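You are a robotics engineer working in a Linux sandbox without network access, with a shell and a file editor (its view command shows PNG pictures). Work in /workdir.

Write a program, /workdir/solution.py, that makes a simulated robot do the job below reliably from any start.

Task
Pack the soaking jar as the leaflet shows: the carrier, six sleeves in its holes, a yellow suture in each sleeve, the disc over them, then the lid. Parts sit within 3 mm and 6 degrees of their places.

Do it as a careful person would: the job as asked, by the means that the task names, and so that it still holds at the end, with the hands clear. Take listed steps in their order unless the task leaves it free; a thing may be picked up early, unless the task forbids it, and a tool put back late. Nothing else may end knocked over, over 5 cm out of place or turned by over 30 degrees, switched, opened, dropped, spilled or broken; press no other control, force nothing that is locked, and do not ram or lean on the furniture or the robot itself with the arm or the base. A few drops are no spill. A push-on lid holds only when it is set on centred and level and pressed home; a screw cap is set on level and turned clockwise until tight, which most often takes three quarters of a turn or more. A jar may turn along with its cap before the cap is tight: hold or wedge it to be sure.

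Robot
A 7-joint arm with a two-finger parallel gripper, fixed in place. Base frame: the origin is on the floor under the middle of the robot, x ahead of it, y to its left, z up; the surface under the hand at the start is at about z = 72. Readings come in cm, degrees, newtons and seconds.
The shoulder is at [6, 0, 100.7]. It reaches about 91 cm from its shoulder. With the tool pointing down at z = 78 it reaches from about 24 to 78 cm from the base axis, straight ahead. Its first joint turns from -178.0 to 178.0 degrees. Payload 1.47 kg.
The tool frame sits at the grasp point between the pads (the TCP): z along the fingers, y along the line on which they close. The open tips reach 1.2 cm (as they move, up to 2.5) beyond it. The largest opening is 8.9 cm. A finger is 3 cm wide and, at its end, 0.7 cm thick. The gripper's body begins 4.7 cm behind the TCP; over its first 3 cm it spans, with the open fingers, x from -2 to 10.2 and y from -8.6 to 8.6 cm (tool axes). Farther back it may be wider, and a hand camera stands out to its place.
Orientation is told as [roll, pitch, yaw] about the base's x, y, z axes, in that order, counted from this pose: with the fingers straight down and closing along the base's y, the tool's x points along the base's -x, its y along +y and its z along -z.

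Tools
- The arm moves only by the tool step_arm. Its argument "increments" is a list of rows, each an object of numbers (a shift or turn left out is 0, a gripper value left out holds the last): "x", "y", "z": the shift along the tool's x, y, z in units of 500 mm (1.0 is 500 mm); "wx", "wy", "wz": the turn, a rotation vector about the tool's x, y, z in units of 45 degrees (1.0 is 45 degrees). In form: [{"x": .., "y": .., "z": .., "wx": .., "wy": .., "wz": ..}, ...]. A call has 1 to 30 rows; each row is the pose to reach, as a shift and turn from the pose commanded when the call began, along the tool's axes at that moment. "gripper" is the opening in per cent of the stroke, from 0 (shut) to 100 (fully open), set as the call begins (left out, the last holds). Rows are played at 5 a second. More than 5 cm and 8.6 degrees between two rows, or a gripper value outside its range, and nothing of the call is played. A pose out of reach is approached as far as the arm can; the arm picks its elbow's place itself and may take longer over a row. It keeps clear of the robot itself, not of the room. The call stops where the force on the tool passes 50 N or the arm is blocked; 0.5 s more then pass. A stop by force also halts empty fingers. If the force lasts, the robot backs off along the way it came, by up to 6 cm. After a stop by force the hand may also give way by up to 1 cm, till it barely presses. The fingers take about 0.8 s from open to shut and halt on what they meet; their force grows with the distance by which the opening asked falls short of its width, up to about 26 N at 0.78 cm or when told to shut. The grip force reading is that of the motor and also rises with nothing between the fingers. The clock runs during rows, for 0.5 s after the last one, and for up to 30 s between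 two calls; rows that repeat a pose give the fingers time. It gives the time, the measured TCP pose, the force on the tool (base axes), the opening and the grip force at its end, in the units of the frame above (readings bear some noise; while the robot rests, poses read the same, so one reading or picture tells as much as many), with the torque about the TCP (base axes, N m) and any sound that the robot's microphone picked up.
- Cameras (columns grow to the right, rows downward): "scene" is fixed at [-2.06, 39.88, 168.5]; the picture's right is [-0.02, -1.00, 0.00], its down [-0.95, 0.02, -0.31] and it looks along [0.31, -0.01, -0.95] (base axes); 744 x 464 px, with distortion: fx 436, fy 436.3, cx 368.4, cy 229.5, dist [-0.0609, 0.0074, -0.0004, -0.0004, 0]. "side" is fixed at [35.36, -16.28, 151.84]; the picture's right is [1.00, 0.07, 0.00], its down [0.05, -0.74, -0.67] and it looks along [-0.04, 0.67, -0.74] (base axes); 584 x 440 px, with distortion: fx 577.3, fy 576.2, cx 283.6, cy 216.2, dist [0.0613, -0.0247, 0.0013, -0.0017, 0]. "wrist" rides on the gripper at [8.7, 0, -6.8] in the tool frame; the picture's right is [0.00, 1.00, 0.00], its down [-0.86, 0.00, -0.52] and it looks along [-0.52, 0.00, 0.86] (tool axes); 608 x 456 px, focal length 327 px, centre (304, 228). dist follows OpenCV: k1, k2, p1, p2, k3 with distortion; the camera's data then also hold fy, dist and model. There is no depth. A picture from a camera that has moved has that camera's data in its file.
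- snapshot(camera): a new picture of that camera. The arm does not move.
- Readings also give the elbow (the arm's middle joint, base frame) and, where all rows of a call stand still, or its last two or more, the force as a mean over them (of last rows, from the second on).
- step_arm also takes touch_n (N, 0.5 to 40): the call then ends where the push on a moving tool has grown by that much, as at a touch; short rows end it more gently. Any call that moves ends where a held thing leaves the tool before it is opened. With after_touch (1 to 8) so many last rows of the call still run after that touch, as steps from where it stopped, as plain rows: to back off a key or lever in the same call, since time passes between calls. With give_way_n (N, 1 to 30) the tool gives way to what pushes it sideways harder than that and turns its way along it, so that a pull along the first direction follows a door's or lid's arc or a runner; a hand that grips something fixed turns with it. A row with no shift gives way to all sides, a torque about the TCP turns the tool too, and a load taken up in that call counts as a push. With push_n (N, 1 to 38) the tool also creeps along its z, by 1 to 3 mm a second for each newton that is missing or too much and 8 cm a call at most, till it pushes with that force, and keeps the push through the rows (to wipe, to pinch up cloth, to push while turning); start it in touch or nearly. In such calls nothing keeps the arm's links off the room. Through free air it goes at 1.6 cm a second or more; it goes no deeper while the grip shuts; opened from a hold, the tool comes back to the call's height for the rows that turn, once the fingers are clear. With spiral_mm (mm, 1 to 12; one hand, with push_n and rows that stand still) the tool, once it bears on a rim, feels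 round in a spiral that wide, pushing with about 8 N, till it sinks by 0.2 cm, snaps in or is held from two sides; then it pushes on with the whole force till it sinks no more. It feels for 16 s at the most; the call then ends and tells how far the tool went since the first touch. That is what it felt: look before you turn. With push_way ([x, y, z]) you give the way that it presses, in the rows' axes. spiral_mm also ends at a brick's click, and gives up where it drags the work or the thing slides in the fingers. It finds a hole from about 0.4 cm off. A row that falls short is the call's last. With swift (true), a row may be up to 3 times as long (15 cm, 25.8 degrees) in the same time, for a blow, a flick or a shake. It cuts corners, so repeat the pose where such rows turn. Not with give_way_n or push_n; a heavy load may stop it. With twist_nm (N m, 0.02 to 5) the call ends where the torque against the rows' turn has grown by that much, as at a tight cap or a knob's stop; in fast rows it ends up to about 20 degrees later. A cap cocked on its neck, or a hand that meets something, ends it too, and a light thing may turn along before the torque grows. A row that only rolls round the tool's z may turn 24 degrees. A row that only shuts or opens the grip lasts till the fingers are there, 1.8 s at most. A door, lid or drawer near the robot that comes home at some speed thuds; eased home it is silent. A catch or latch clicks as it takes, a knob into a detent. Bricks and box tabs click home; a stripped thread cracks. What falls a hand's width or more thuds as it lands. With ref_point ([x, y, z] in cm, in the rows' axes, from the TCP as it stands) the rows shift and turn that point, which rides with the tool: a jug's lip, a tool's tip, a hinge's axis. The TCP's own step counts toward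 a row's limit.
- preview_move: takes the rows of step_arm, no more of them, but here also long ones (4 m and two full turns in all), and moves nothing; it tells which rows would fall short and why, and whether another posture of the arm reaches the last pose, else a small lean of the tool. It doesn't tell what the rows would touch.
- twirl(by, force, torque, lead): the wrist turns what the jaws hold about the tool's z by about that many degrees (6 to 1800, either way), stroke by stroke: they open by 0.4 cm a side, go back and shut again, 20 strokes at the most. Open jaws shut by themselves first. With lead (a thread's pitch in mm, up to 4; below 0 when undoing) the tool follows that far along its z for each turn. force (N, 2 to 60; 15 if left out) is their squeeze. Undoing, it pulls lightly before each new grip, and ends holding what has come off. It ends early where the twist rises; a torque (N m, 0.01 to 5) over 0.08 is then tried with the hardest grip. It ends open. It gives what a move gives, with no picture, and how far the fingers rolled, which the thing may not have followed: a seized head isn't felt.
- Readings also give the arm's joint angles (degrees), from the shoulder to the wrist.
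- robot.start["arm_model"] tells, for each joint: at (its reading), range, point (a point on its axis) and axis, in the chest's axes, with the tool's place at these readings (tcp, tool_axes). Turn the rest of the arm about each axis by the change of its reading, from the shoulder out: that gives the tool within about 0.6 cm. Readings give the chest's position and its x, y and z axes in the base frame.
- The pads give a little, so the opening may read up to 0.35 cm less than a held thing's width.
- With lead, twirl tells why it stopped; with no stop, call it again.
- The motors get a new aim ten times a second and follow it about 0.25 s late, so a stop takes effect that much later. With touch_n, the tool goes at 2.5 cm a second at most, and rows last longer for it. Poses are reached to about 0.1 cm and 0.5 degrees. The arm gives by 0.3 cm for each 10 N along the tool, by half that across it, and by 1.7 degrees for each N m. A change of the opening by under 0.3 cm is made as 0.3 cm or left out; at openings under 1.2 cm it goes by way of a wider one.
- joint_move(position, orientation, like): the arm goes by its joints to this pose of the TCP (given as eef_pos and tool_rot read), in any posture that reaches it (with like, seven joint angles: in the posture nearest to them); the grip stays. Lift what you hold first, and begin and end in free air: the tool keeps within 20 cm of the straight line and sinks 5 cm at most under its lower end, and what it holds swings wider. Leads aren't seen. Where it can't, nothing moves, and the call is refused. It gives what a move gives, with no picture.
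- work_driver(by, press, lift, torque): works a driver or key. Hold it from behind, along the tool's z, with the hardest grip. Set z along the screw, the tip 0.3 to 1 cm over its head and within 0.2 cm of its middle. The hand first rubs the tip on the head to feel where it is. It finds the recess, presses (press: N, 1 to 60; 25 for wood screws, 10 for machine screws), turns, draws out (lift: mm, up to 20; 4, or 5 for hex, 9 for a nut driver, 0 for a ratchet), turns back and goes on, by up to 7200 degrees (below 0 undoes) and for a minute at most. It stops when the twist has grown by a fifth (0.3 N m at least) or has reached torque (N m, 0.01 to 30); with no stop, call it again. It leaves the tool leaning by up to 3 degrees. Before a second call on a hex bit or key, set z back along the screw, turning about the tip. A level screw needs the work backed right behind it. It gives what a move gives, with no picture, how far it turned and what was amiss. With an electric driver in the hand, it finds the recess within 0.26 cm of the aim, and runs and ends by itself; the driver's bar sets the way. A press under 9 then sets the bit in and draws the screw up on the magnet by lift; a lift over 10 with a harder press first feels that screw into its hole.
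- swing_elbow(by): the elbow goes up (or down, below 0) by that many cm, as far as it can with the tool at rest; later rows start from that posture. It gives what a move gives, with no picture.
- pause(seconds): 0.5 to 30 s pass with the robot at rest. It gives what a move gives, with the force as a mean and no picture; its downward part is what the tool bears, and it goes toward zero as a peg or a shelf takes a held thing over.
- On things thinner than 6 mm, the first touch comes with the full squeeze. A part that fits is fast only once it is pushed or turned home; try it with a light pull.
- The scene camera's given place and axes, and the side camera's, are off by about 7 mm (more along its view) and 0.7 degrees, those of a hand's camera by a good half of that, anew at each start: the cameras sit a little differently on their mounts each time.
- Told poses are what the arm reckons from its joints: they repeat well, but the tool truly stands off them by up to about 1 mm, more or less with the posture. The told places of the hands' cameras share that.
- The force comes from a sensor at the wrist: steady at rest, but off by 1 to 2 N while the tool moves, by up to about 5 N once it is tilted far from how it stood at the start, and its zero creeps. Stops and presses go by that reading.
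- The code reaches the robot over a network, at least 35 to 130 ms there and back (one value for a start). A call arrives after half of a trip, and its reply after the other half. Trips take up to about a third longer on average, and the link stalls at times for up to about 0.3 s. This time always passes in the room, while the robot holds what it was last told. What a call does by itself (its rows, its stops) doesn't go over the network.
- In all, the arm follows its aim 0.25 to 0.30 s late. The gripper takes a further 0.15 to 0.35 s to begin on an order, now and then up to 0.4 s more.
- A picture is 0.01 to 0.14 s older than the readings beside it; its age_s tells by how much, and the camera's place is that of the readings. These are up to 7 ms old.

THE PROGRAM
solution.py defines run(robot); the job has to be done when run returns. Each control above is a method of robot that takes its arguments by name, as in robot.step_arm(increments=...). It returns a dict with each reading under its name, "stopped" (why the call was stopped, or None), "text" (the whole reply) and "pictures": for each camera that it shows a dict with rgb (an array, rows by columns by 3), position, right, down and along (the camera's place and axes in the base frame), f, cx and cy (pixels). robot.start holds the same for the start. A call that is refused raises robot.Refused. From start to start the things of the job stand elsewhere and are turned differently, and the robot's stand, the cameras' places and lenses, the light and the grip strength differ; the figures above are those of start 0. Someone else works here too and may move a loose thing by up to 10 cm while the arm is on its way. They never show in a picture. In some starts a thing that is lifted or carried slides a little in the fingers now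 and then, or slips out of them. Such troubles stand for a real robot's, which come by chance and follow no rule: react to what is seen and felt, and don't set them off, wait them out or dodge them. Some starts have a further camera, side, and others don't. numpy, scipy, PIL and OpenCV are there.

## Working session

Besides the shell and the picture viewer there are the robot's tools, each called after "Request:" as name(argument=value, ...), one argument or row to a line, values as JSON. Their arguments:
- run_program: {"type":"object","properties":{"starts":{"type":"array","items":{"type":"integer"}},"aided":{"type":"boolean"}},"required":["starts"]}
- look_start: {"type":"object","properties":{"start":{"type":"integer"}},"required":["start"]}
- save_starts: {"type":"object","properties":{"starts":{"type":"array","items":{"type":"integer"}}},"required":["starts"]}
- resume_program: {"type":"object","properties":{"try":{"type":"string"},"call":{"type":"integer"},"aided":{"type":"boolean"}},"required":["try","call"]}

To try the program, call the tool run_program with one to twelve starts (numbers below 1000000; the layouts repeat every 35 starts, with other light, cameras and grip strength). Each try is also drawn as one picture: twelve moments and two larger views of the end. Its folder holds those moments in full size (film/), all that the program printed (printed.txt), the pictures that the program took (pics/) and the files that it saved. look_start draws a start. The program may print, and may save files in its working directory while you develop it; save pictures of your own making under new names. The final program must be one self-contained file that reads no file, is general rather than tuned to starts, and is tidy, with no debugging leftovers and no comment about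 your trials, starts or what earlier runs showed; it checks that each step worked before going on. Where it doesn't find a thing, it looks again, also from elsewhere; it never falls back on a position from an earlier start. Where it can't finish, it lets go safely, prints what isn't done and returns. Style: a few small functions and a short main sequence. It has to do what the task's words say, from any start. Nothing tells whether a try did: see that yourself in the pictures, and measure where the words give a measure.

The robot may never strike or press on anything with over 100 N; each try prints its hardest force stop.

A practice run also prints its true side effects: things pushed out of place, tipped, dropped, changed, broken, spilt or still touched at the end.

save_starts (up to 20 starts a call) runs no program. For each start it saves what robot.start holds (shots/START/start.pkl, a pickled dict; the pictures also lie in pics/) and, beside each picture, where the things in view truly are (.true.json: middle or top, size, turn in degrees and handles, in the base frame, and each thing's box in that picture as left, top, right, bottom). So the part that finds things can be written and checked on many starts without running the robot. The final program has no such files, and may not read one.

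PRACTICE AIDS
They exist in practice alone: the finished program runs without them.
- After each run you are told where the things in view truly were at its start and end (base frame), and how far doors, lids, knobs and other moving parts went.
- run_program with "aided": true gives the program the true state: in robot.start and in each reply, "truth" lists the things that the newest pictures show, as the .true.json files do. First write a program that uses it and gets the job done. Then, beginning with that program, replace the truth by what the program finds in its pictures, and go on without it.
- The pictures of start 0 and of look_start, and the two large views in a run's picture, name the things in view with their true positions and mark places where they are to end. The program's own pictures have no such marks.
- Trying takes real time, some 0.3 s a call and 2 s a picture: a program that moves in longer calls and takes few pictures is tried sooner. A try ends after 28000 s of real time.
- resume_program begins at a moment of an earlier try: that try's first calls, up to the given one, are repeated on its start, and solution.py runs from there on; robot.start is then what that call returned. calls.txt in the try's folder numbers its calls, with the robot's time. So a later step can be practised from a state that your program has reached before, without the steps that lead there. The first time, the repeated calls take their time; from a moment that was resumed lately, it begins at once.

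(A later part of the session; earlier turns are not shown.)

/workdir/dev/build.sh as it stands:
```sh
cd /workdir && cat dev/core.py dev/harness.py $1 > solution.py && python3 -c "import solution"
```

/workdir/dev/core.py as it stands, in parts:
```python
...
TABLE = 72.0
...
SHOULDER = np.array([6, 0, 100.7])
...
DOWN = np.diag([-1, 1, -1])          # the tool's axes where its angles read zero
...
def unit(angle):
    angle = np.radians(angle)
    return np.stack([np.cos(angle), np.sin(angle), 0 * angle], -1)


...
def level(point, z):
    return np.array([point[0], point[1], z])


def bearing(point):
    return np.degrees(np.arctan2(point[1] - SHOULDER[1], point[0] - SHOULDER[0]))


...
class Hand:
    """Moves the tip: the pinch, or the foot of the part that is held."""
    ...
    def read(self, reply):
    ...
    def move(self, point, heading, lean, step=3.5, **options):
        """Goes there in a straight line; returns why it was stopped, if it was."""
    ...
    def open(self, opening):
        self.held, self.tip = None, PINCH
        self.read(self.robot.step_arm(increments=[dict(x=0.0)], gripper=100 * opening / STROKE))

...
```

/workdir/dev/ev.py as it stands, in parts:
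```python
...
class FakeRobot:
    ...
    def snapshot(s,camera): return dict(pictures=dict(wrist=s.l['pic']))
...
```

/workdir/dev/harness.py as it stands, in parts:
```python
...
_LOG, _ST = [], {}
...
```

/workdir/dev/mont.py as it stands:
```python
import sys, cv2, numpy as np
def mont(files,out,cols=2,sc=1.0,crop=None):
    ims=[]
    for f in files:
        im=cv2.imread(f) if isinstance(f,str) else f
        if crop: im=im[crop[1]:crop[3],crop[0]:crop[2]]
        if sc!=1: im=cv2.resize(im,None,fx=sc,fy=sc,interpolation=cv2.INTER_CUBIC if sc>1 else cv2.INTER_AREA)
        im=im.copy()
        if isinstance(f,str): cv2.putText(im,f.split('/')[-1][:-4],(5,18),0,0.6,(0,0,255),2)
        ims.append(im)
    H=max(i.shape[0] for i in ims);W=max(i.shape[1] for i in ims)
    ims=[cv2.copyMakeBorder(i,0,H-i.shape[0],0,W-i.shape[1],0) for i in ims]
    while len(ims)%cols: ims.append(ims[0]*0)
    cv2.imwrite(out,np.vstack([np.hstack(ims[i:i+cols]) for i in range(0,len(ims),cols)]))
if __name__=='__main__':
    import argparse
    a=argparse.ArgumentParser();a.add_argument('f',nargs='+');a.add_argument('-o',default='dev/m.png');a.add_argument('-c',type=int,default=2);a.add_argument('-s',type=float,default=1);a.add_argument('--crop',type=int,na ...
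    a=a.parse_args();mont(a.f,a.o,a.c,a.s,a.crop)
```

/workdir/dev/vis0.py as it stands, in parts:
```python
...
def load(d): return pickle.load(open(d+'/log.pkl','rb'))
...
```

View /workdir/start0/pics/000_scene.png

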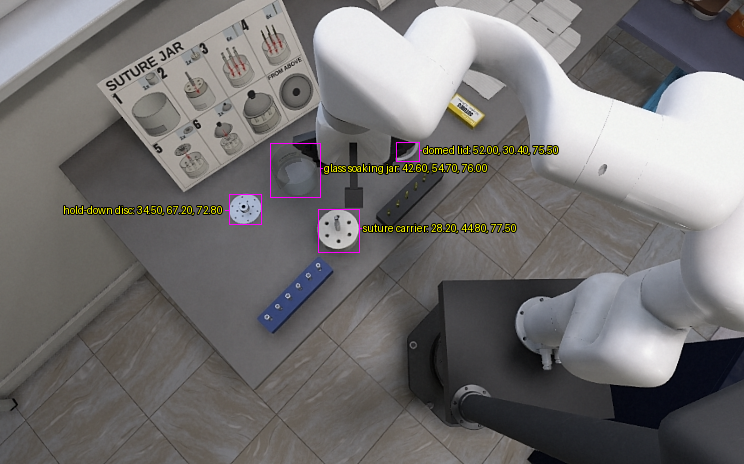

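View /workdir/start0/pics/000_side.png

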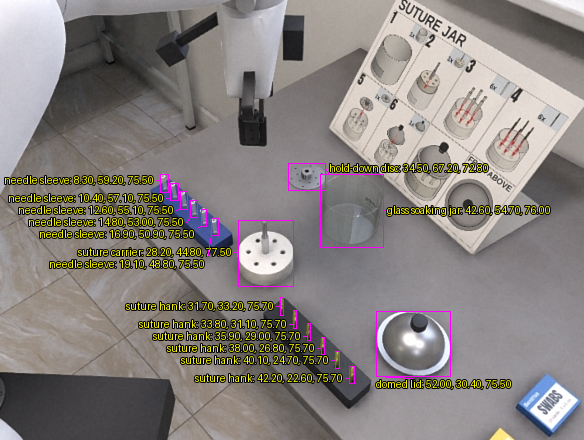

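```bash
cd /workdir; sed -n 360,402p dev/core.py; cat runs/013_start4/out.txt | cut -c1-200 | head -150
```

```text
    def look(self):
        view = View(self.robot.snapshot(camera='wrist')['pictures']['wrist'], self.mount)
        end = 2.6 - 1.3 * (self.opening / STROKE) ** 2
        for side in (1, -1):
            finger = np.array([[x, side * (self.opening / 2 + y), z] for x in (-1.6, 1.6)
                               for y, z in ((0, end), (0.9, end), (0, -3), (2.5, -3))])
            view.hide(self.tcp + finger @ self.axes.T)
        if self.held:
            self.measure_held(view)
        return view

    def measure_held(self, view):
        """Finds the foot of the held part, as it may have slid in the fingers, and hides the part in the view."""
        part, axes = self.held, attitude(self.heading, self.upright)
        view = view.turned(axes @ self.axes.T, self.at)
        if part in PINS:
            ahead = foot_offset(view, part, self.at, self.heading) if self.upright < 32 else 0
            shift = ahead * unit(self.heading)
            trace('held', part.name, ahead, self.opening)
        else:
            seen = view.search(part.held, self.at, 0.7, free_height=True)[0]
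            shift = (seen.place - self.at) * (seen.clarity > part.held.least)
            trace('held', part.name, seen, (seen.place - self.at) @ attitude(self.heading, 0), self.opening)
        view.hide(np.vstack([outline(part, self.at), self.at]))
        if 0.3 < np.linalg.norm(shift[:2]) < 1.2:
            trace('EVENT slid', part.name, shift @ attitude(self.heading, 0))
            self.tip = self.tip + shift @ axes
            if part in PINS:
                self.upright -= np.degrees(ahead / part.grip)


# ---------------------------------------------------------------- the job

class Bench:
    """What is known of the things on the table, and the steps of the job."""

    def __init__(self, robot):
        self.hand = Hand(robot)
        scene = robot.start['pictures']['scene']
        origin, along = np.array(scene['position']), np.array(scene['along'])
        self.middle = bearing(origin + along * (TABLE - origin[2]) / along[2])
        self.known = {part: [] for part in PARTS}    # sightings of what stands on the table
        self.vessel, self.jar = JAR, None            # how the jar looks now, and where it was last seen
  10.2 #2 c6 survey carrier [0.98]
  33.8 #8 c18 mount [ 0.36  0.36  0.2  -0.18 -0.02  0.  ] 0.12
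  47.9 #11 c25 survey carrier [0.99]
  47.9 #11 c25 survey lid [0.9]
  47.9 #11 c25 survey disc [0.69]
  47.9 #11 c25 survey jar [0.62]
  47.9 #11 c25 survey sleeve [0.81 0.79 0.76 0.76 0.75 0.75]
  47.9 #11 c25 survey suture [0.41 0.36 0.33 0.33 0.32 0.29]
  47.9 #11 c25 plan [ 0.5  67.42 21.  ]
  64.6 #11 c27 EVENT straighten 21.70
  66.8 #12 c29 take carrier <0.97 [26.37 48.91 72.  ] 19.5> [ 0.01 -0.03  0.  ]
  66.8 #12 c29 plan [ 0.5  67.39 21.  ]
  73.8 #12 c33 at carrier None [ 0.03 -0.02  0.03]
  75.0 #12 c34 gripped carrier 0.76
  78.4 #13 c37 held carrier <0.42 [31.04 51.29 81.47] 16.1> [0.07 0.1  0.01] 0.76
  78.4 #13 c37 jar <0.58 [35.58 60.49 72.  ] 1.6> [ 0.03 -0.11  0.  ] [0.78 0.64 0.51 0.62]
  81.4 #13 c39 above carrier None [ 0.04 -0.02  8.35] [35.58 60.49 72.6 ]
  89.1 #13 c41 down carrier True [0.05 0.08 0.01] 0.76
  93.4 #14 c45 done carrier <0.98 [35.72 60.48 72.6 ] 16.7> [ 0.13 -0.01  0.  ] [ 0.98  0.94  0.93 -0.13 -0.13] <0.60 [35.66 60.54 72.  ] 0.4>
  93.4 #14 c45 holes [0.22 0.23 0.19 0.17 0.14 0.2 ] [0. 0. 0. 0. 0. 0.]
  93.4 #14 c45 plan [ 0.44 -2.72 21.  ]
  97.0 #15 c47 take sleeve <0.99 [ 9.11 61.87 72.6 ] 0.5> [0.17 0.   0.  ]
  97.0 #15 c47 plan [ 0.47 47.12 21.  ]
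 106.2 #15 c51 at sleeve None [ 0.04 -0.02  0.01]
 107.6 #15 c52 gripped sleeve 0.82
 112.6 #16 c55 held sleeve 0.01 0.82
 112.6 #16 c55 jar <0.98 [35.69 60.52 72.6 ] 15.8> [-0.02  0.04  0.  ] [ 0.98  0.77  0.95 -0.1  -0.25]
 112.6 #16 c55 holes [0.17 0.2  0.16 0.13 0.13 0.15] [0. 0. 0. 0. 0. 0.]
 120.9 #16 c59 above sleeve None [-0.1  -0.05  1.88] [36.41 63.33 75.1 ]
 123.3 #16 c60 down sleeve False [0.05 0.08 0.03] 0.82
 127.7 #17 c64 jar <0.97 [35.75 60.48 72.6 ] 17.1> [ 0.06 -0.04  0.  ] [ 0.97  0.97  0.82 -0.01 -0.01]
 127.7 #17 c64 holes [0.23 0.65 0.17 0.17 0.17 0.18] [0. 0. 0. 0. 0. 0.]
 127.7 #17 c64 done sleeve 5
 127.7 #17 c64 plan [ 0.44 -6.15 21.  ]
 131.2 #18 c66 take sleeve <0.99 [ 7.47 64.4  72.6 ] 0.8> [0.18 0.02 0.  ]
 131.2 #18 c66 plan [ 0.44 -1.31 21.  ]
 141.8 #18 c72 at sleeve None [-0.07 -0.04  0.02]
 143.2 #18 c73 gripped sleeve 0.89
 148.0 #19 c76 held sleeve -0.08 0.89
 148.0 #19 c76 jar <0.97 [35.68 60.51 72.6 ] 16.0> [-0.07  0.03  0.  ] [ 0.97  0.28  0.88  0.05 -0.11]
 148.0 #19 c76 holes [0.18 0.87 0.15 0.13 0.12 0.15] [0. 0. 0. 0. 0. 0.]
 155.2 #19 c79 above sleeve None [ 0.03 -0.01  1.86] [38.47 61.31 75.1 ]
 157.6 #19 c80 down sleeve False [-0.    0.02 -0.03] 0.89
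 162.3 #20 c84 jar <0.98 [35.69 60.51 72.6 ] 16.2> [0. 0. 0.] [0.98 0.92 0.8  0.15 0.07]
 162.3 #20 c84 holes [0.67 0.7  0.16 0.16 0.15 0.18] [0. 0. 0. 0. 0. 0.]
 162.3 #20 c84 done sleeve 4
 162.3 #20 c84 plan [ 0.47 93.97 21.  ]
 165.5 #21 c86 take sleeve <0.99 [ 1.01 74.42 72.6 ] -0.2> [ 0.17 -0.01  0.  ]
 165.5 #21 c86 plan [ 0.47 93.84 21.  ]
 173.7 #21 c90 at sleeve None [ 0.   -0.01  0.03]
 175.1 #21 c91 gripped sleeve 0.82
 181.1 #22 c94 held sleeve -0.11 0.82
 181.1 #22 c94 jar <0.99 [35.66 60.5  72.6 ] 16.0> [-0.02 -0.01  0.  ] [0.99 0.7  0.8  0.21 0.  ]
 181.1 #22 c94 holes [0.77 0.79 0.15 0.16 0.14 0.12] [0. 0. 0. 0. 0. 0.]
 187.1 #22 c96 above sleeve None [ 0.03 -0.01  1.74] [33.58 62.52 75.1 ]
 189.3 #22 c97 down sleeve False [0.03 0.06 0.05] 0.82
 193.6 #23 c101 jar <0.99 [35.69 60.54 72.6 ] 16.0> [0.03 0.04 0.  ] [0.99 0.78 0.74 0.33 0.3 ]
 193.6 #23 c101 holes [0.77 0.7  0.61 0.16 0.14 0.13] [0. 0. 0. 0. 0. 0.]
 193.6 #23 c101 done sleeve 3
 193.6 #23 c101 plan [ 0.35 31.56 21.  ]
 197.7 #24 c103 take sleeve <0.99 [ 4.26 69.39 72.6 ] -1.0> [ 0.15 -0.    0.  ]
 197.7 #24 c103 plan [ 0.31 61.43 18.  ]
 208.7 #24 c109 at sleeve None [0.03 0.01 0.02]
 209.8 #24 c110 gripped sleeve 0.82
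 215.6 #25 c113 held sleeve 0.07 0.82
 215.6 #25 c113 jar <0.99 [35.74 60.55 72.6 ] 16.4> [0.05 0.01 0.  ] [0.99 0.76 0.65 0.36 0.17]
 215.6 #25 c113 holes [0.77 0.86 0.87 0.17 0.17 0.17] [0. 0. 0. 0. 0. 0.]
 221.6 #25 c115 above sleeve None [0.04 0.01 1.8 ] [37.84 58.55 75.1 ]
 224.0 #25 c116 down sleeve False [-0.06  0.03  0.06] 0.82
 228.3 #26 c120 jar <0.98 [35.7  60.52 72.6 ] 16.0> [-0.04 -0.03  0.  ] [0.98 0.76 0.62 0.46 0.44]
 228.3 #26 c120 holes [0.67 0.74 0.87 0.15 0.17 0.68] [0. 0. 0. 0. 0. 0.]
 228.3 #26 c120 done sleeve 2
 228.3 #26 c120 plan [ 0.34 92.81 18.  ]
 233.3 #27 c122 take sleeve <0.99 [ 2.64 71.86 72.6 ] -0.5> [ 0.17 -0.05  0.  ]
 233.3 #27 c122 plan [ 0.34 92.67 18.  ]
 242.5 #27 c127 at sleeve None [0.02 0.02 0.  ]
 243.9 #27 c128 gripped sleeve 0.82
 249.7 #28 c131 held sleeve 0.01 0.82
 249.7 #28 c131 jar <0.99 [35.68 60.51 72.6 ] 16.2> [-0.02 -0.01  0.  ] [0.99 0.74 0.61 0.54 0.29]
 249.7 #28 c131 holes [0.78 0.79 0.72 0.17 0.14 0.72] [0. 0. 0. 0. 0. 0.]
 258.2 #28 c135 above sleeve None [0.   0.15 1.82] [32.89 59.7  75.1 ]
 260.6 #28 c136 down sleeve False [-0.01 -0.12 -0.01] 0.82
 269.7 #28 c140 EVENT straighten 3.30
 273.1 #29 c142 jar <0.99 [35.65 60.42 72.6 ] 17.4> [-0.03 -0.09  0.  ] [0.99 0.75 0.58 0.66 0.48]
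 273.1 #29 c142 holes [0.82 0.76 0.61 0.61 0.19 0.74] [0. 0. 0. 0. 0. 0.]
 273.1 #29 c142 done sleeve 1
 273.1 #29 c142 plan [ 0.32 90.21 42.  ]
 276.8 #30 c144 take sleeve <0.99 [ 5.91 66.83 72.6 ] 1.1> [ 0.16 -0.05  0.  ]
 276.8 #30 c144 plan [ 0.32 90.07 42.  ]
 286.6 #30 c149 at sleeve None [-0.05  0.01 -0.  ]
 288.0 #30 c150 gripped sleeve 0.89
 293.2 #31 c153 held sleeve 0 0.89
 293.2 #31 c153 jar <0.97 [35.59 60.42 72.6 ] 17.2> [-0.06 -0.    0.  ] [0.97 0.92 0.48 0.73 0.43]
 293.2 #31 c153 holes [0.98 0.78 0.75 0.77 0.13 0.85] [0. 0. 0. 0. 0. 0.]
 301.7 #31 c157 above sleeve None [-0.08 -0.03  1.78] [34.95 57.59 75.1 ]
 303.9 #31 c158 down sleeve False [ 0.02  0.   -0.01] 0.89
 308.5 #32 c162 jar <0.97 [35.66 60.39 72.6 ] 17.5> [ 0.07 -0.03  0.  ] [0.97 0.9  0.38 0.76 0.67]
 308.5 #32 c162 holes [0.87 0.64 0.61 0.8  0.86 0.92] [0. 0. 0. 0. 0. 0.]
 308.5 #32 c162 done sleeve 0
 308.5 #32 c162 plan [ 0.44 37.44 21.  ]
 311.2 #33 c164 take suture <0.95 [34.88 37.5  72.6 ] 0.9> [ 0.   -0.06  0.  ]
 311.2 #33 c164 plan [ 0.41 32.4  21.  ]
 320.7 #33 c169 at suture None [ 0.01 -0.02  0.01]
 321.9 #33 c170 gripped suture 0.43
 326.5 #34 c173 held suture -0.24 0.43
 326.5 #34 c173 jar <0.98 [35.62 60.4  72.6 ] 17.4> [-0.04  0.01  0.  ] [0.98 0.73 0.37 0.83 0.61]
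 326.5 #34 c173 holes [0.99 0.85 0.77 0.82 0.83 0.86] [0. 0. 0. 0. 0. 0.]
 333.7 #34 c177 above suture None [-0.04 -0.03  3.35] [36.26 63.23 76.5 ]
 337.1 #34 c178 down suture False [ 0.06  0.01 -0.05] 0.43
 341.2 #35 c182 jar <0.98 [35.66 60.39 72.6 ] 17.5> [ 0.04 -0.01  0.  ] [0.98 0.94 0.36 0.81 0.71]
 341.2 #35 c182 holes [0.87 0.71 0.63 0.8  0.84 0.92] [ 0.   49.64  0.    0.    0.    0.  ]
 341.2 #35 c182 done suture 5
 341.2 #35 c182 plan [ 0.47  1.5  21.  ]
 344.5 #36 c184 take suture <0.95 [40.98 30.87 72.6 ] -0.6> [-0.03 -0.1   0.  ]
 344.5 #36 c184 plan [ 0.5  46.43 21.  ]
 353.6 #36 c188 at suture None [-0.03 -0.02 -0.03]
 355.0 #36 c189 gripped suture 0.43
 361.9 #36 c192 EVENT straighten -54.10
 364.5 #37 c194 held suture -0.21 0.43
 364.5 #37 c194 jar <0.97 [35.63 60.38 72.6 ] 17.4> [-0.04 -0.01  0.  ] [0.97 0.72 0.21 0.9  0.65]
 364.5 #37 c194 holes [0.9  0.87 0.75 0.91 0.82 0.83] [ 0.   33.11  0.    0.    0.    0.  ]
 371.8 #37 c198 above suture None [0.05 0.02 3.3 ] [38.39 61.25 76.5 ]
 375.2 #37 c199 down suture False [ 0.01 -0.09 -0.01] 0.43
 379.9 #38 c203 jar <0.97 [35.66 60.38 72.6 ] 17.3> [ 0.03 -0.    0.  ] [0.97 0.89 0.24 0.86 0.77]
 379.9 #38 c203 holes [0.82 0.73 0.69 0.84 0.85 0.86] [47.18 60.91  0.    0.    0.    0.  ]
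 379.9 #38 c203 done suture 4
 379.9 #38 c203 plan [ 0.48 45.15 21.  ]
 382.9 #39 c205 take suture <0.88 [38.89 33.12 72.6 ] -1.1> [-0.07 -0.03  0.  ]
 382.9 #39 c205 plan [ 0.48 50.19 21.  ]
 393.6 #39 c211 at suture None [ 0.1  -0.06 -0.09]
 395.0 #39 c212 gripped suture 0.43
 401.7 #39 c215 EVENT straighten -62.50
 404.5 #40 c217 held suture 0.06 0.43
 404.5 #40 c217 jar <0.99 [35.61 60.41 72.6 ] 17.6> [-0.05  0.03  0.  ] [0.99 0.76 0.36 0.89 0.58]
 404.5 #40 c217 holes [0.9  0.84 0.7  0.73 0.74 0.77] [50.37 45.57  0.    0.    0.    0.  ]
 409.3 #40 c219 above suture None [-0.03 -0.01  3.29] [33.47 62.37 76.5 ]
 412.5 #40 c220 down suture False [0.04 0.05 0.04] 0.43
 416.7 #41 c224 jar <0.98 [35.63 60.43 72.6 ] 17.5> [0.02 0.02 0.  ] [0.98 0.79 0.31 0.86 0.69]
 416.7 #41 c224 holes [0.8  0.73 0.7  0.66 0.7  0.92] [49.6  62.33 39.87  0.    0.    0.  ]
 416.7 #41 c224 done suture 3
 416.7 #41 c224 plan [ 0.46 84.39 21.  ]
 423.1 #41 c227 EVENT straighten -10.80
 425.1 #42 c229 take suture <0.91 [30.85 41.93 72.6 ] -1.5> [ 0.   -0.07  0.  ]
 425.1 #42 c229 plan [ 0.46 84.35 21.  ]
 433.3 #42 c233 at suture None [-0.01 -0.   -0.  ]
 434.5 #42 c234 gripped suture 0.43
 440.5 #43 c237 held suture -0.27 0.43
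 440.5 #43 c237 jar <0.98 [35.6  60.44 72.6 ] 18.0> [-0.03  0.01  0.  ] [0.98 0.88 0.15 0.86 0.58]
 440.5 #43 c237 holes [0.77 0.98 1.01 0.84 0.76 0.78] [51.11 35.13 26.72  0.    0.    0.  ]
 445.3 #43 c239 above suture None [ 0.02 -0.03  3.34] [37.76 58.5  76.5 ]
```

```bash
cd /workdir; sed -n 1,400p runs/013_start4/joints.txt | awk 'NR%6==0' | cut -c1-140; cat runs/013_start4/calls.txt | sed -n 180,195p | cut -c1-200
```

```text
c11 step_arm [49.1, 4.9, 18.1, 129.7, -2.6, 39.5, 2.1] [9.7, 6.71, 129.49] [24.64, 43.9, 87.36] [0.1, 0.2, -0.2]
c22 step_arm [32.2, -5.3, 30.0, 124.8, 4.9, 28.6, -3.2] [6.11, 3.2, 130.3] [31.54, 49.51, 102.67] [-0.4, 0.0, -0.7]
c31 step_arm [53.5, 8.2, 13.6, 131.7, -4.2, 19.6, 2.9] [10.51, 8.21, 128.99] [26.45, 49.13, 87.58] [-0.3, 0.2, -0.7]
c38 step_arm [53.9, 28.4, 12.0, 93.1, -9.1, 38.6, 5.6] [16.01, 15.59, 123.99] [35.67, 60.65, 92.65] [-0.5, 0.0, -3.6]
c44 step_arm [54.1, 22.1, 10.3, 111.7, -8.7, 26.6, 6.0] [14.5, 13.4, 125.9] [33.05, 55.24, 87.42] [-0.3, 0.2, -0.4]
c52 step_arm [88.7, 32.4, 0.9, 105.9, -30.8, 29.4, 67.8] [6.4, 20.1, 122.61] [9.25, 61.97, 80.19] [-0.1, 0.1, -0.3]
c59 step_arm [59.3, 39.9, 6.2, 88.1, -6.4, 31.6, 3.8] [17.22, 19.9, 119.81] [36.44, 63.47, 84.57] [-0.2, 0.3, -0.5]
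c67 step_arm [105.2, 46.7, -8.1, 65.2, -13.6, 74.2, 109.8] [0.2, 24.19, 117.01] [1.51, 64.98, 87.54] [0.2, -0.1, -0.5]
c73 step_arm [101.1, 46.9, -8.6, 77.9, -17.0, 59.1, 105.9] [2.0, 24.62, 116.9] [7.55, 64.37, 80.2] [0.1, 0.3, -0.2]
c80 step_arm [70.1, 41.5, -7.5, 87.9, -11.1, 33.7, 41.2] [14.6, 21.69, 119.21] [38.55, 61.37, 82.67] [0.0, -0.1, -0.7]
c88 step_arm [84.5, 47.5, 14.2, 71.0, -14.7, 41.9, 7.8] [7.1, 24.98, 116.8] [0.94, 74.58, 87.59] [-0.2, 0.7, -0.2]
c95 step_arm [42.7, 38.2, 26.5, 79.6, 1.1, 52.6, -54.6] [20.39, 16.49, 120.81] [33.46, 62.64, 92.41] [0.6, 0.3, -0.3]
c102 step_arm [104.3, 38.7, -4.1, 80.6, -19.7, 55.4, 80.3] [0.81, 21.8, 120.29] [-0.88, 66.28, 87.53] [0.1, 0.2, -0.9]
c109 step_arm [90.6, 45.4, 3.5, 83.5, -19.9, 37.3, 46.1] [5.41, 24.59, 117.49] [4.43, 69.66, 80.19] [0.0, 0.4, -0.4]
c116 step_arm [77.0, 51.6, -16.8, 66.4, -5.1, 66.2, 101.8] [13.31, 25.08, 114.99] [38.03, 58.38, 82.76] [0.1, 0.1, -0.3]
c124 step_arm [81.0, 44.0, 16.5, 76.5, -15.9, 43.3, 8.3] [8.3, 23.87, 118.31] [2.66, 72.19, 87.42] [0.1, 0.3, -0.6]
c130 step_arm [33.9, 50.2, 34.4, 59.3, -5.9, 76.1, -88.8] [25.3, 16.58, 116.12] [40.65, 57.36, 92.25] [-0.4, 0.6, -0.2]
c137 step_arm [39.8, 56.1, 35.8, 65.3, -12.6, 70.8, -102.7] [24.49, 19.5, 113.5] [32.61, 59.64, 82.66] [0.0, 0.6, 0.2]
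c145 step_arm [90.8, 20.8, -0.6, 112.9, 0.8, 26.3, -0.6] [5.78, 15.31, 126.19] [5.73, 60.99, 87.57] [-0.2, 0.3, -0.6]
c151 step_arm [90.9, 21.1, -0.7, 117.8, 1.3, -1.2, -0.9] [5.8, 15.39, 126.1] [5.88, 66.01, 92.25] [-0.3, 0.6, -0.7]
c158 step_arm [45.7, 32.7, 22.6, 122.1, 23.6, -16.7, -33.4] [18.41, 15.71, 122.82] [34.65, 56.81, 82.56] [-0.1, 0.5, -0.9]
c166 step_arm [78.2, -1.3, -25.3, 141.9, -21.5, 20.9, 39.2] [9.01, 3.49, 130.09] [34.95, 37.55, 87.52] [-0.2, 0.2, -0.8]
c172 step_arm [81.0, 18.2, -18.6, 108.9, 10.1, 34.2, -7.3] [9.8, 13.5, 127.01] [33.17, 55.1, 92.38] [-0.3, 0.5, -0.8]
c179 step_arm [76.4, 41.0, -14.7, 88.4, 15.9, 31.5, -9.8] [12.7, 22.1, 119.49] [36.33, 63.42, 84.06] [-0.1, 0.4, -0.7]
c187 step_arm [163.0, -10.9, -127.1, 145.4, -30.4, 8.2, 16.9] [15.5, 1.49, 128.9] [41.09, 30.94, 82.19] [-0.3, 0.2, -0.6]
c193 step_arm [100.1, 21.4, -38.1, 109.0, 17.8, 34.8, -3.9] [6.61, 14.91, 126.5] [32.42, 55.4, 92.4] [-0.2, 0.2, -0.7]
c200 step_arm [86.4, 42.4, -29.1, 90.7, 28.9, 32.5, -11.9] [9.99, 22.91, 119.2] [38.41, 61.29, 84.05] [-0.1, 0.6, -0.6]
c208 step_arm [101.7, 10.7, -51.4, 143.8, 43.0, 11.2, -38.9] [8.3, 9.3, 128.9] [38.96, 33.21, 82.23] [-0.3, 0.1, -0.7]
c214 step_arm [107.9, -0.7, -62.6, 112.9, -1.0, 47.4, 0.8] [9.81, 3.4, 130.01] [45.01, 39.14, 103.44] [-0.4, 0.3, -0.7]
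c221 step_arm [86.1, 42.5, -29.4, 88.0, 47.6, 44.3, -67.2] [10.21, 22.9, 119.21] [33.42, 62.52, 84.04] [-0.3, 0.5, -0.3]
c228 step_arm [70.5, -7.8, -16.4, 147.9, 19.5, 23.4, -47.3] [7.7, 0.5, 130.42] [30.29, 36.1, 87.55] [-0.1, 0.5, -0.6]
c235 step_arm [73.2, -4.6, -15.9, 136.1, 16.1, 30.3, -39.9] [8.2, 2.09, 130.32] [30.76, 41.98, 92.41] [-0.2, 0.6, -0.8]
c242 step_arm [81.1, 39.8, -19.4, 81.8, -9.2, 53.2, 75.7] [11.19, 21.99, 120.0] [37.88, 58.44, 87.52] [-0.1, 0.1, -1.0]
c250 step_arm [76.2, 11.3, -22.5, 144.8, 29.0, 4.3, -22.2] [10.5, 9.7, 128.49] [37.05, 35.45, 80.19] [0.0, 0.3, -0.5]
c257 step_arm [73.2, 47.7, -24.1, 66.8, 38.9, 77.6, -117.0] [15.2, 23.21, 116.9] [32.79, 59.53, 87.33] [-0.1, 0.6, 0.0]
c263 step_arm [68.6, 50.0, -28.7, 64.2, 42.7, 77.4, -110.7] [17.59, 22.69, 115.99] [40.57, 57.13, 87.52] [-0.4, 0.7, -0.1]
c271 step_arm [69.2, 14.9, -15.6, 154.1, -9.9, -24.9, 9.9] [11.7, 11.1, 127.72] [32.47, 39.25, 80.2] [-0.3, 0.4, -1.0]
c278 step_arm [69.1, 31.7, 4.0, 96.0, -49.4, 49.6, 101.4] [12.8, 18.7, 122.91] [34.66, 57.46, 87.26] [0.2, 0.0, -0.8]
c284 step_arm [64.6, 35.3, 12.2, 86.6, -31.8, 56.1, 88.6] [14.01, 19.6, 121.61] [29.82, 60.13, 87.52] [-0.4, 0.1, -0.8]
c293 step_arm [66.3, 66.6, 28.4, 61.6, -38.4, 38.4, 18.1] [15.2, 27.31, 108.11] [15.62, 75.93, 75.37] [-0.6, 0.4, -0.7]
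c300 step_arm [12.4, 2.6, 50.3, 118.7, -3.1, 39.7, 2.0] [9.71, 4.91, 129.8] [31.7, 48.77, 98.63] [-0.1, 0.2, -0.7]
c309 step_arm [48.8, -5.8, 35.2, 124.6, 7.0, 29.2, -5.3] [4.6, 3.0, 130.3] [11.14, 55.34, 102.71] [-0.3, 0.7, -0.5]
c317 step_arm [78.0, 61.1, 7.3, 63.1, -9.5, 35.2, 4.7] [11.2, 27.7, 110.3] [16.03, 76.14, 77.32] [-0.2, 0.6, -0.6]
c323 step_arm [60.4, 14.6, 3.6, 121.6, -2.2, 22.7, 1.3] [11.91, 11.0, 127.7] [31.39, 51.91, 88.13] [-0.4, 0.6, -1.8]
c330 step_arm [60.9, 31.8, 3.5, 95.7, -3.4, 31.7, 2.4] [15.4, 17.49, 122.8] [35.76, 60.8, 87.82] [0.0, 0.4, -2.1]
c336 step_arm [60.8, 35.4, 3.5, 98.0, -4.2, 25.8, 3.0] [16.1, 18.69, 121.61] [35.64, 60.5, 83.36] [-0.6, 0.2, -0.2]
c344 step_arm [48.4, 25.9, 0.2, 105.4, -0.3, 27.8, 0.3] [17.59, 13.1, 124.8] [48.51, 48.18, 87.61] [-0.1, 0.2, -0.6]
c350 step_arm [47.6, 21.3, 1.1, 102.7, -0.9, 35.0, 0.7] [16.42, 11.51, 126.09] [48.48, 48.16, 93.1] [-0.3, 0.3, -2.1]
c357 step_arm [59.5, 32.0, 5.1, 96.4, -4.9, 30.5, 3.0] [15.7, 17.41, 122.79] [35.7, 60.79, 87.45] [-0.5, 0.4, -1.0]
180 339.6 s step_arm
181 341.2 s step_arm
182 341.3 s snapshot
183 344.5 s step_arm
184 344.6 s snapshot
185 346.3 s step_arm
186 348.7 s step_arm
187 351.8 s step_arm
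188 353.6 s step_arm
189 355.0 s step_arm
190 358.0 s step_arm
191 359.6 s step_arm
192 361.9 s joint_move
193 364.5 s step_arm
194 364.6 s snapshot
195 366.3 s step_arm
```

```bash
cd /workdir; cat > dev/x_elbow.py <<'E'

def _run(robot):
    h=Hand(robot)
    def p(r,tag=''): print(tag,r['time'], r['joint angles'], r['elbow'], r['eef_pos'], r.get('stopped'))
    p(robot.start)
    r=robot.swing_elbow(by=20); p(r,'swing'); print(r['text'][:300]); h.read(r)
    heading=bearing(h.at)
    h.move(level(SHOULDER + 54 * unit(heading), TABLE + 20), heading, -10); p(_ST['rep'],'neutral')
    r=robot.swing_elbow(by=20); p(r,'swing'); h.read(r)
    angles = Rot.from_matrix(h.axes @ DOWN).as_euler('xyz', degrees=True)
    r=robot.joint_move(position=h.tcp.tolist(), orientation=angles.tolist(), like=[heading, 25, 0, 85, 0, 70, 0]); p(r,'jm'); h.read(r)
    h.move(level(SHOULDER + 54 * unit(heading), TABLE + 20), heading, 20); p(_ST['rep'],'back')
    # steep poses
    for turn in (80,-80):
        P=level(SHOULDER + 52 * unit(70), TABLE + 20)
        h.move(P,70+turn,20); p(_ST['rep'],'t20')
        h.move(P,70+turn,55); p(_ST['rep'],'t55')
        for cam in ('side','scene'):
            try: cv2.imwrite('x_%s_%d.png'%(cam,turn), robot.r.snapshot(camera=cam)['pictures'][cam]['rgb'][:,:,::-1])
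            except Exception as e: print(e)
        h.move(P,70+turn,-38); p(_ST['rep'],'t-38')
        h.move(P,70+turn,20)
E
sh dev/build.sh dev/x_elbow.py; grep -h "slip" runs/*/printed.txt runs/*/out.txt | head -20; ls shots | wc -l; ls shots/1 shots/1/pics; ls runs/013_start4/
```

```text
 392.4 #42 c228 EVENT slip suture [47.83 33.66 80.69]
The suture slipped out of the fingers.
 409.0 #44 c238 EVENT slip suture [42.07 35.62 82.83]
The suture slipped out of the fingers.
 542.9 #52 c295 EVENT slip disc [15.61 75.8  82.25]
The disc slipped out of the fingers.
 392.4 #42 c228 EVENT slip suture [47.83 33.66 80.69]
 409.0 #44 c238 EVENT slip suture [42.07 35.62 82.83]
 542.9 #52 c295 EVENT slip disc [15.61 75.8  82.25]
35
shots/1:
pics
start.pkl

shots/1/pics:
000_scene.json
000_scene.png
000_scene.true.json
000_side.json
000_side.png
000_side.true.json
000_wrist.json
000_wrist.png
000_wrist.true.json
calls.txt
film
film.png
joints.txt
log.pkl
out.txt
pics
printed.txt
solution.py
```

Request:
resume_program(
  try="013_start4",
  call=190,
)

```text
start 4: the program ran to its end; ended at 393 s after 17 calls; force stops 0; side effects: sj hank is still touched; picture: runs/014_start4/film.png
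truly, at the start (base frame, cm): suture carrier middle [22.2, 53.2, 77.5], turned 25.0 degrees; needle sleeve middle [0.9, 74.6, 75.5], turned -57.0 degrees; needle sleeve middle [2.6, 72.1, 75.5], turned -57.0 degrees; needle sleeve middle [4.2, 69.6, 75.5], turned -57.0 degrees; needle sleeve middle [5.8, 67.0, 75.5], turned -57.0 degrees; needle sleeve middle [7.4, 64.5, 75.5], turned -57.0 degrees; needle sleeve middle [9.1, 62.0, 75.5], turned -57.0 degrees; suture hank middle [30.9, 42.0, 75.7], turned -47.0 degrees; suture hank middle [32.9, 39.8, 75.7], turned -47.0 degrees; suture hank middle [34.9, 37.6, 75.7], turned -47.0 degrees; suture hank middle [37.0, 35.4, 75.7], turned -47.0 degrees; suture hank middle [39.0, 33.2, 75.7], turned -47.0 degrees; suture hank middle [41.0, 31.0, 75.7], turned -47.0 degrees; hold-down disc middle [15.6, 75.9, 72.8], turned 71.0 degrees; glass soaking jar middle [35.6, 60.7, 76.0], turned -67.0 degrees; domed lid middle [48.4, 48.2, 75.5], turned -147.0 degrees
truly, at the end (base frame, cm): suture carrier middle [35.6, 60.6, 78.1], turned 17.0 degrees; needle sleeve middle [33.4, 62.5, 76.0], turned -48.0 degrees; needle sleeve middle [32.8, 59.7, 76.0], turned 5.0 degrees; needle sleeve middle [37.8, 58.6, 76.0], turned -137.0 degrees; needle sleeve middle [35.0, 57.7, 76.0], turned -92.0 degrees; needle sleeve middle [38.4, 61.4, 76.0], turned -49.0 degrees; needle sleeve middle [36.3, 63.4, 76.0], turned -52.0 degrees; suture hank middle [30.9, 42.1, 75.7], turned -47.0 degrees; suture hank middle [32.9, 39.8, 75.7], turned -47.0 degrees; suture hank middle [36.2, 63.4, 76.4], turned -8.0 degrees; suture hank middle [37.0, 35.4, 75.7], turned -47.0 degrees; suture hank middle [39.0, 33.2, 75.7], turned -47.0 degrees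; suture hank middle [23.8, 48.9, 90.3], turned -106.0 degrees; hold-down disc middle [15.6, 75.9, 72.8], turned 71.0 degrees; glass soaking jar middle [35.6, 60.7, 76.0], turned -67.0 degrees; domed lid middle [48.4, 48.2, 75.5], turned -147.0 degrees
 358.0 [99.5, -26.4, -53.8, 133.8, -29.9, 44.3, 16.8] [11.9, -9.41, 128.32] [41.03, 31.04, 99.54] None
swing 359.2 [80.8, -19.2, -37.6, 134.8, -15.8, 40.6, 6.5] [8.19, -6.09, 129.69] [41.02, 31.04, 99.53] None
time: 359.2
eef_pos: [41.02, 31.04, 99.53]
tool_rot: [0.0, 20.8, -133.7]
ft_force: [-0.1, 0.2, -0.7]
torque: [0.01, -0.04, -0.03]
grip_width: 0.43
finger_force: 25.7
joint angles: [80.8, -19.2, -37.6, 134.8, -15.8, 40.6, 6.5]
elbow: [8.19, -6.09, 129.69]
out of reach, approached as far as the arm ca
neutral 361.2 [71.6, 31.4, -40.3, 84.4, 18.7, 81.4, -12.2] [15.09, 16.69, 123.59] [47.57, 36.86, 94.24] None
swing 362.2 [64.6, 28.7, -30.2, 84.7, 13.2, 80.3, -8.7] [16.1, 15.19, 124.18] [47.54, 36.82, 94.29] None
jm 363.6 [40.6, 25.8, 1.3, 84.9, -0.8, 79.2, 0.5] [19.19, 11.51, 124.8] [47.51, 36.86, 94.29] None
back 365.6 [39.9, 2.6, 1.6, 124.4, -0.1, 33.0, 0.0] [10.9, 4.3, 129.7] [46.54, 35.87, 94.71] None
t20 369.8 [47.4, 10.4, 16.2, 110.0, 19.7, 60.3, -96.6] [11.89, 8.5, 128.61] [23.67, 49.05, 94.65] None
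t55 372.0 [33.0, 19.0, 16.4, 109.5, 51.3, 74.3, -125.6] [17.19, 9.0, 126.78] [25.07, 48.18, 94.35] None
t-38 376.0 [76.8, 24.9, 12.6, 94.1, -38.4, 84.6, -49.5] [8.71, 16.79, 125.09] [21.63, 50.02, 93.21] None
t20 384.4 [57.4, 10.7, 21.6, 109.6, -27.1, 62.9, 101.8] [9.91, 9.7, 128.6] [23.99, 48.8, 94.72] None
t55 386.6 [76.2, 19.5, 18.5, 108.2, -59.3, 82.1, 129.7] [7.8, 14.4, 126.69] [22.4, 49.15, 94.33] None
t-38 390.5 [36.3, 25.4, 20.5, 95.2, 26.3, 78.7, 56.9] [18.6, 11.61, 125.11] [26.16, 48.42, 93.26] None
real 39 s, 0 pictures
```

```bash
cd /workdir; ls runs/014_start4; python3 -c "
import cv2,numpy as np,sys
sys.path.insert(0,'dev')
from mont import mont
import glob
ims=[cv2.imread(f) for f in sorted(glob.glob('runs/014_start4/x_*.png'))]
ims=[cv2.resize(i,(744,int(744*i.shape[0]/i.shape[1]))) for i in ims]
ims=[cv2.copyMakeBorder(i,0,570-i.shape[0],0,0,0) for i in ims]
mont(ims,'dev/m.png',2)"
python3 - <<'E'
import json,glob,numpy as np
for s in range(35):
    T={}
    for f in glob.glob(f'/workdir/shots/{s}/pics/*.true.json'):
        d=json.load(open(f)); d=d if isinstance(d,list) else d.get('things',d)
        for t in d: T[(t['name'],round(t['centre'][0]),round(t['centre'][1]))]=t
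    o={}
    for (n,_,_),t in T.items():
        c=np.array(t['centre'][:2])-[6,0]; o.setdefault(n,[]).append((round(float(np.hypot(*c))),round(float(np.degrees(np.arctan2(c[1],c[0]))))))
    print(s,{k.split()[-1]:(v[0] if len(v)==1 else (min(v),max(v))) for k,v in sorted(o.items())})
E
```

```text
calls.txt
film
film.png
joints.txt
log.pkl
out.txt
pics
printed.txt
solution.py
x_scene_-80.png
x_scene_80.png
x_side_-80.png
x_side_80.png
0 {'lid': (55, 33), 'jar': (66, 56), 'disc': (73, 67), 'sleeve': ((51, 75), (59, 88)), 'carrier': (50, 64), 'hank': ((42, 36), (43, 32))}
1 {'lid': (73, 31), 'jar': (71, 57), 'disc': (78, 70), 'sleeve': ((60, 71), (70, 81)), 'carrier': (68, 45), 'hank': ((51, 44), (59, 31))}
2 {'lid': (60, 29), 'jar': (66, 53), 'disc': (68, 80), 'sleeve': ((51, 73), (59, 87)), 'carrier': (47, 60), 'hank': ((45, 37), (47, 26))}
3 {'lid': (60, 52), 'jar': (63, 67), 'disc': (65, 85), 'sleeve': ((49, 87), (59, 99)), 'carrier': (46, 70), 'hank': ((36, 34), (36, 58))}
4 {'lid': (64, 49), 'jar': (68, 64), 'disc': (77, 83), 'sleeve': ((62, 87), (75, 94)), 'carrier': (56, 73), 'hank': ((47, 42), (49, 59))}
5 {'lid': (58, 48), 'jar': (64, 65), 'disc': (76, 81), 'sleeve': ((55, 81), (62, 94)), 'carrier': (49, 70), 'hank': ((42, 47), (43, 59))}
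6 {'lid': (57, 41), 'jar': (60, 64), 'disc': (70, 77), 'sleeve': ((49, 85), (59, 98)), 'carrier': (46, 72), 'hank': ((37, 40), (45, 58))}
7 {'lid': (67, 42), 'jar': (72, 58), 'disc': (70, 72), 'sleeve': ((53, 77), (62, 89)), 'carrier': (54, 62), 'hank': ((47, 42), (50, 32))}
8 {'lid': (64, 55), 'jar': (69, 69), 'block': (45, 58), 'disc': (70, 83), 'sleeve': ((58, 87), (70, 96)), 'carrier': (52, 77), 'hank': ((45, 48), (46, 63))}
9 {'lid': (66, 44), 'jar': (75, 78), 'disc': (73, 55), 'sleeve': ((55, 70), (59, 84)), 'carrier': (49, 59), 'hank': ((47, 43), (53, 27))}
10 {'lid': (62, 47), 'jar': (68, 78), 'disc': (80, 88), 'sleeve': ((58, 84), (67, 94)), 'carrier': (62, 67), 'hank': ((45, 39), (47, 58))}
11 {'lid': (64, 39), 'jar': (67, 59), 'disc': (68, 75), 'sleeve': ((51, 69), (59, 83)), 'carrier': (51, 56), 'hank': ((47, 41), (52, 25))}
12 {'lid': (57, 32), 'jar': (60, 54), 'disc': (59, 71), 'sleeve': ((48, 79), (57, 93)), 'carrier': (43, 70), 'hank': ((38, 51), (42, 35)), 'packet': (52, 10)}
13 {'lid': (66, 47), 'jar': (69, 71), 'disc': (74, 81), 'sleeve': ((60, 85), (71, 94)), 'carrier': (54, 75), 'hank': ((51, 49), (52, 63))}
14 {'lid': (65, 46), 'jar': (70, 62), 'disc': (79, 78), 'sleeve': ((63, 80), (76, 87)), 'carrier': (58, 67), 'hank': ((52, 41), (54, 57))}
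15 {'lid': (61, 40), 'jar': (67, 64), 'disc': (84, 72), 'sleeve': ((61, 80), (75, 84)), 'carrier': (48, 71), 'hank': ((44, 33), (45, 53))}
16 {'lid': (68, 39), 'jar': (67, 56), 'disc': (77, 69), 'sleeve': ((52, 69), (61, 81)), 'carrier': (50, 58), 'hank': ((52, 37), (61, 24))}
17 {'lid': (69, 41), 'jar': (77, 59), 'disc': (74, 76), 'sleeve': ((57, 70), (64, 82)), 'carrier': (57, 59), 'hank': ((55, 40), (58, 28))}
18 {'lid': (58, 35), 'jar': (58, 59), 'disc': (75, 70), 'sleeve': ((43, 66), (52, 80)), 'carrier': (65, 78), 'hank': ((43, 44), (46, 33))}
19 {'lid': (59, 42), 'jar': (63, 59), 'disc': (64, 75), 'sleeve': ((52, 76), (58, 90)), 'carrier': (45, 59), 'hank': ((42, 38), (51, 24))}
20 {'lid': (77, 37), 'jar': (76, 55), 'disc': (72, 68), 'sleeve': ((61, 71), (69, 82)), 'carrier': (57, 57), 'hank': ((60, 26), (61, 41))}
21 {'lid': (57, 34), 'jar': (58, 60), 'disc': (65, 73), 'sleeve': ((43, 74), (50, 90)), 'carrier': (44, 60), 'hank': ((36, 39), (40, 22))}
22 {'lid': (63, 50), 'jar': (65, 69), 'disc': (78, 76), 'sleeve': ((57, 85), (69, 94)), 'carrier': (49, 70), 'hank': ((45, 40), (52, 56))}
23 {'lid': (66, 48), 'jar': (67, 71), 'disc': (76, 79), 'sleeve': ((52, 75), (61, 87)), 'carrier': (52, 62), 'hank': ((48, 30), (49, 27))}
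24 {'lid': (66, 46), 'jar': (76, 59), 'disc': (81, 70), 'sleeve': ((69, 75), (73, 86)), 'carrier': (58, 62), 'hank': ((51, 41), (52, 51))}
25 {'lid': (54, 36), 'jar': (58, 58), 'disc': (68, 75), 'sleeve': ((50, 72), (53, 88)), 'carrier': (41, 62), 'hank': ((38, 41), (46, 24))}
26 {'lid': (65, 34), 'jar': (63, 54), 'disc': (63, 75), 'sleeve': ((49, 72), (57, 86)), 'carrier': (47, 60), 'hank': ((45, 29), (50, 46))}
27 {'lid': (76, 41), 'jar': (68, 57), 'disc': (81, 68), 'sleeve': ((69, 75), (74, 86)), 'carrier': (52, 62), 'hank': ((51, 46), (56, 34))}
28 {'lid': (64, 29), 'jar': (64, 48), 'disc': (66, 62), 'sleeve': ((46, 70), (55, 84)), 'carrier': (44, 54), 'hank': ((42, 36), (51, 20))}
29 {'lid': (71, 36), 'jar': (75, 53), 'disc': (77, 62), 'sleeve': ((60, 69), (64, 82)), 'carrier': (56, 58), 'hank': ((54, 41), (58, 26))}
30 {'lid': (71, 48), 'jar': (74, 61), 'disc': (77, 76), 'sleeve': ((57, 75), (68, 85)), 'carrier': (59, 61), 'hank': ((52, 34), (53, 50))}
31 {'lid': (59, 42), 'jar': (64, 61), 'disc': (77, 78), 'sleeve': ((55, 84), (64, 96)), 'carrier': (51, 72), 'hank': ((43, 46), (44, 57))}
32 {'lid': (68, 37), 'jar': (74, 55), 'disc': (75, 66), 'sleeve': ((65, 70), (74, 80)), 'carrier': (56, 61), 'hank': ((53, 31), (55, 47))}
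33 {'lid': (63, 51), 'jar': (64, 64), 'disc': (74, 76), 'sleeve': ((59, 87), (73, 91)), 'carrier': (49, 69), 'hank': ((47, 38), (48, 56))}
34 {'lid': (64, 58), 'jar': (74, 69), 'disc': (77, 81), 'sleeve': ((59, 83), (71, 91)), 'carrier': (52, 70), 'hank': ((52, 38), (53, 55))}
```

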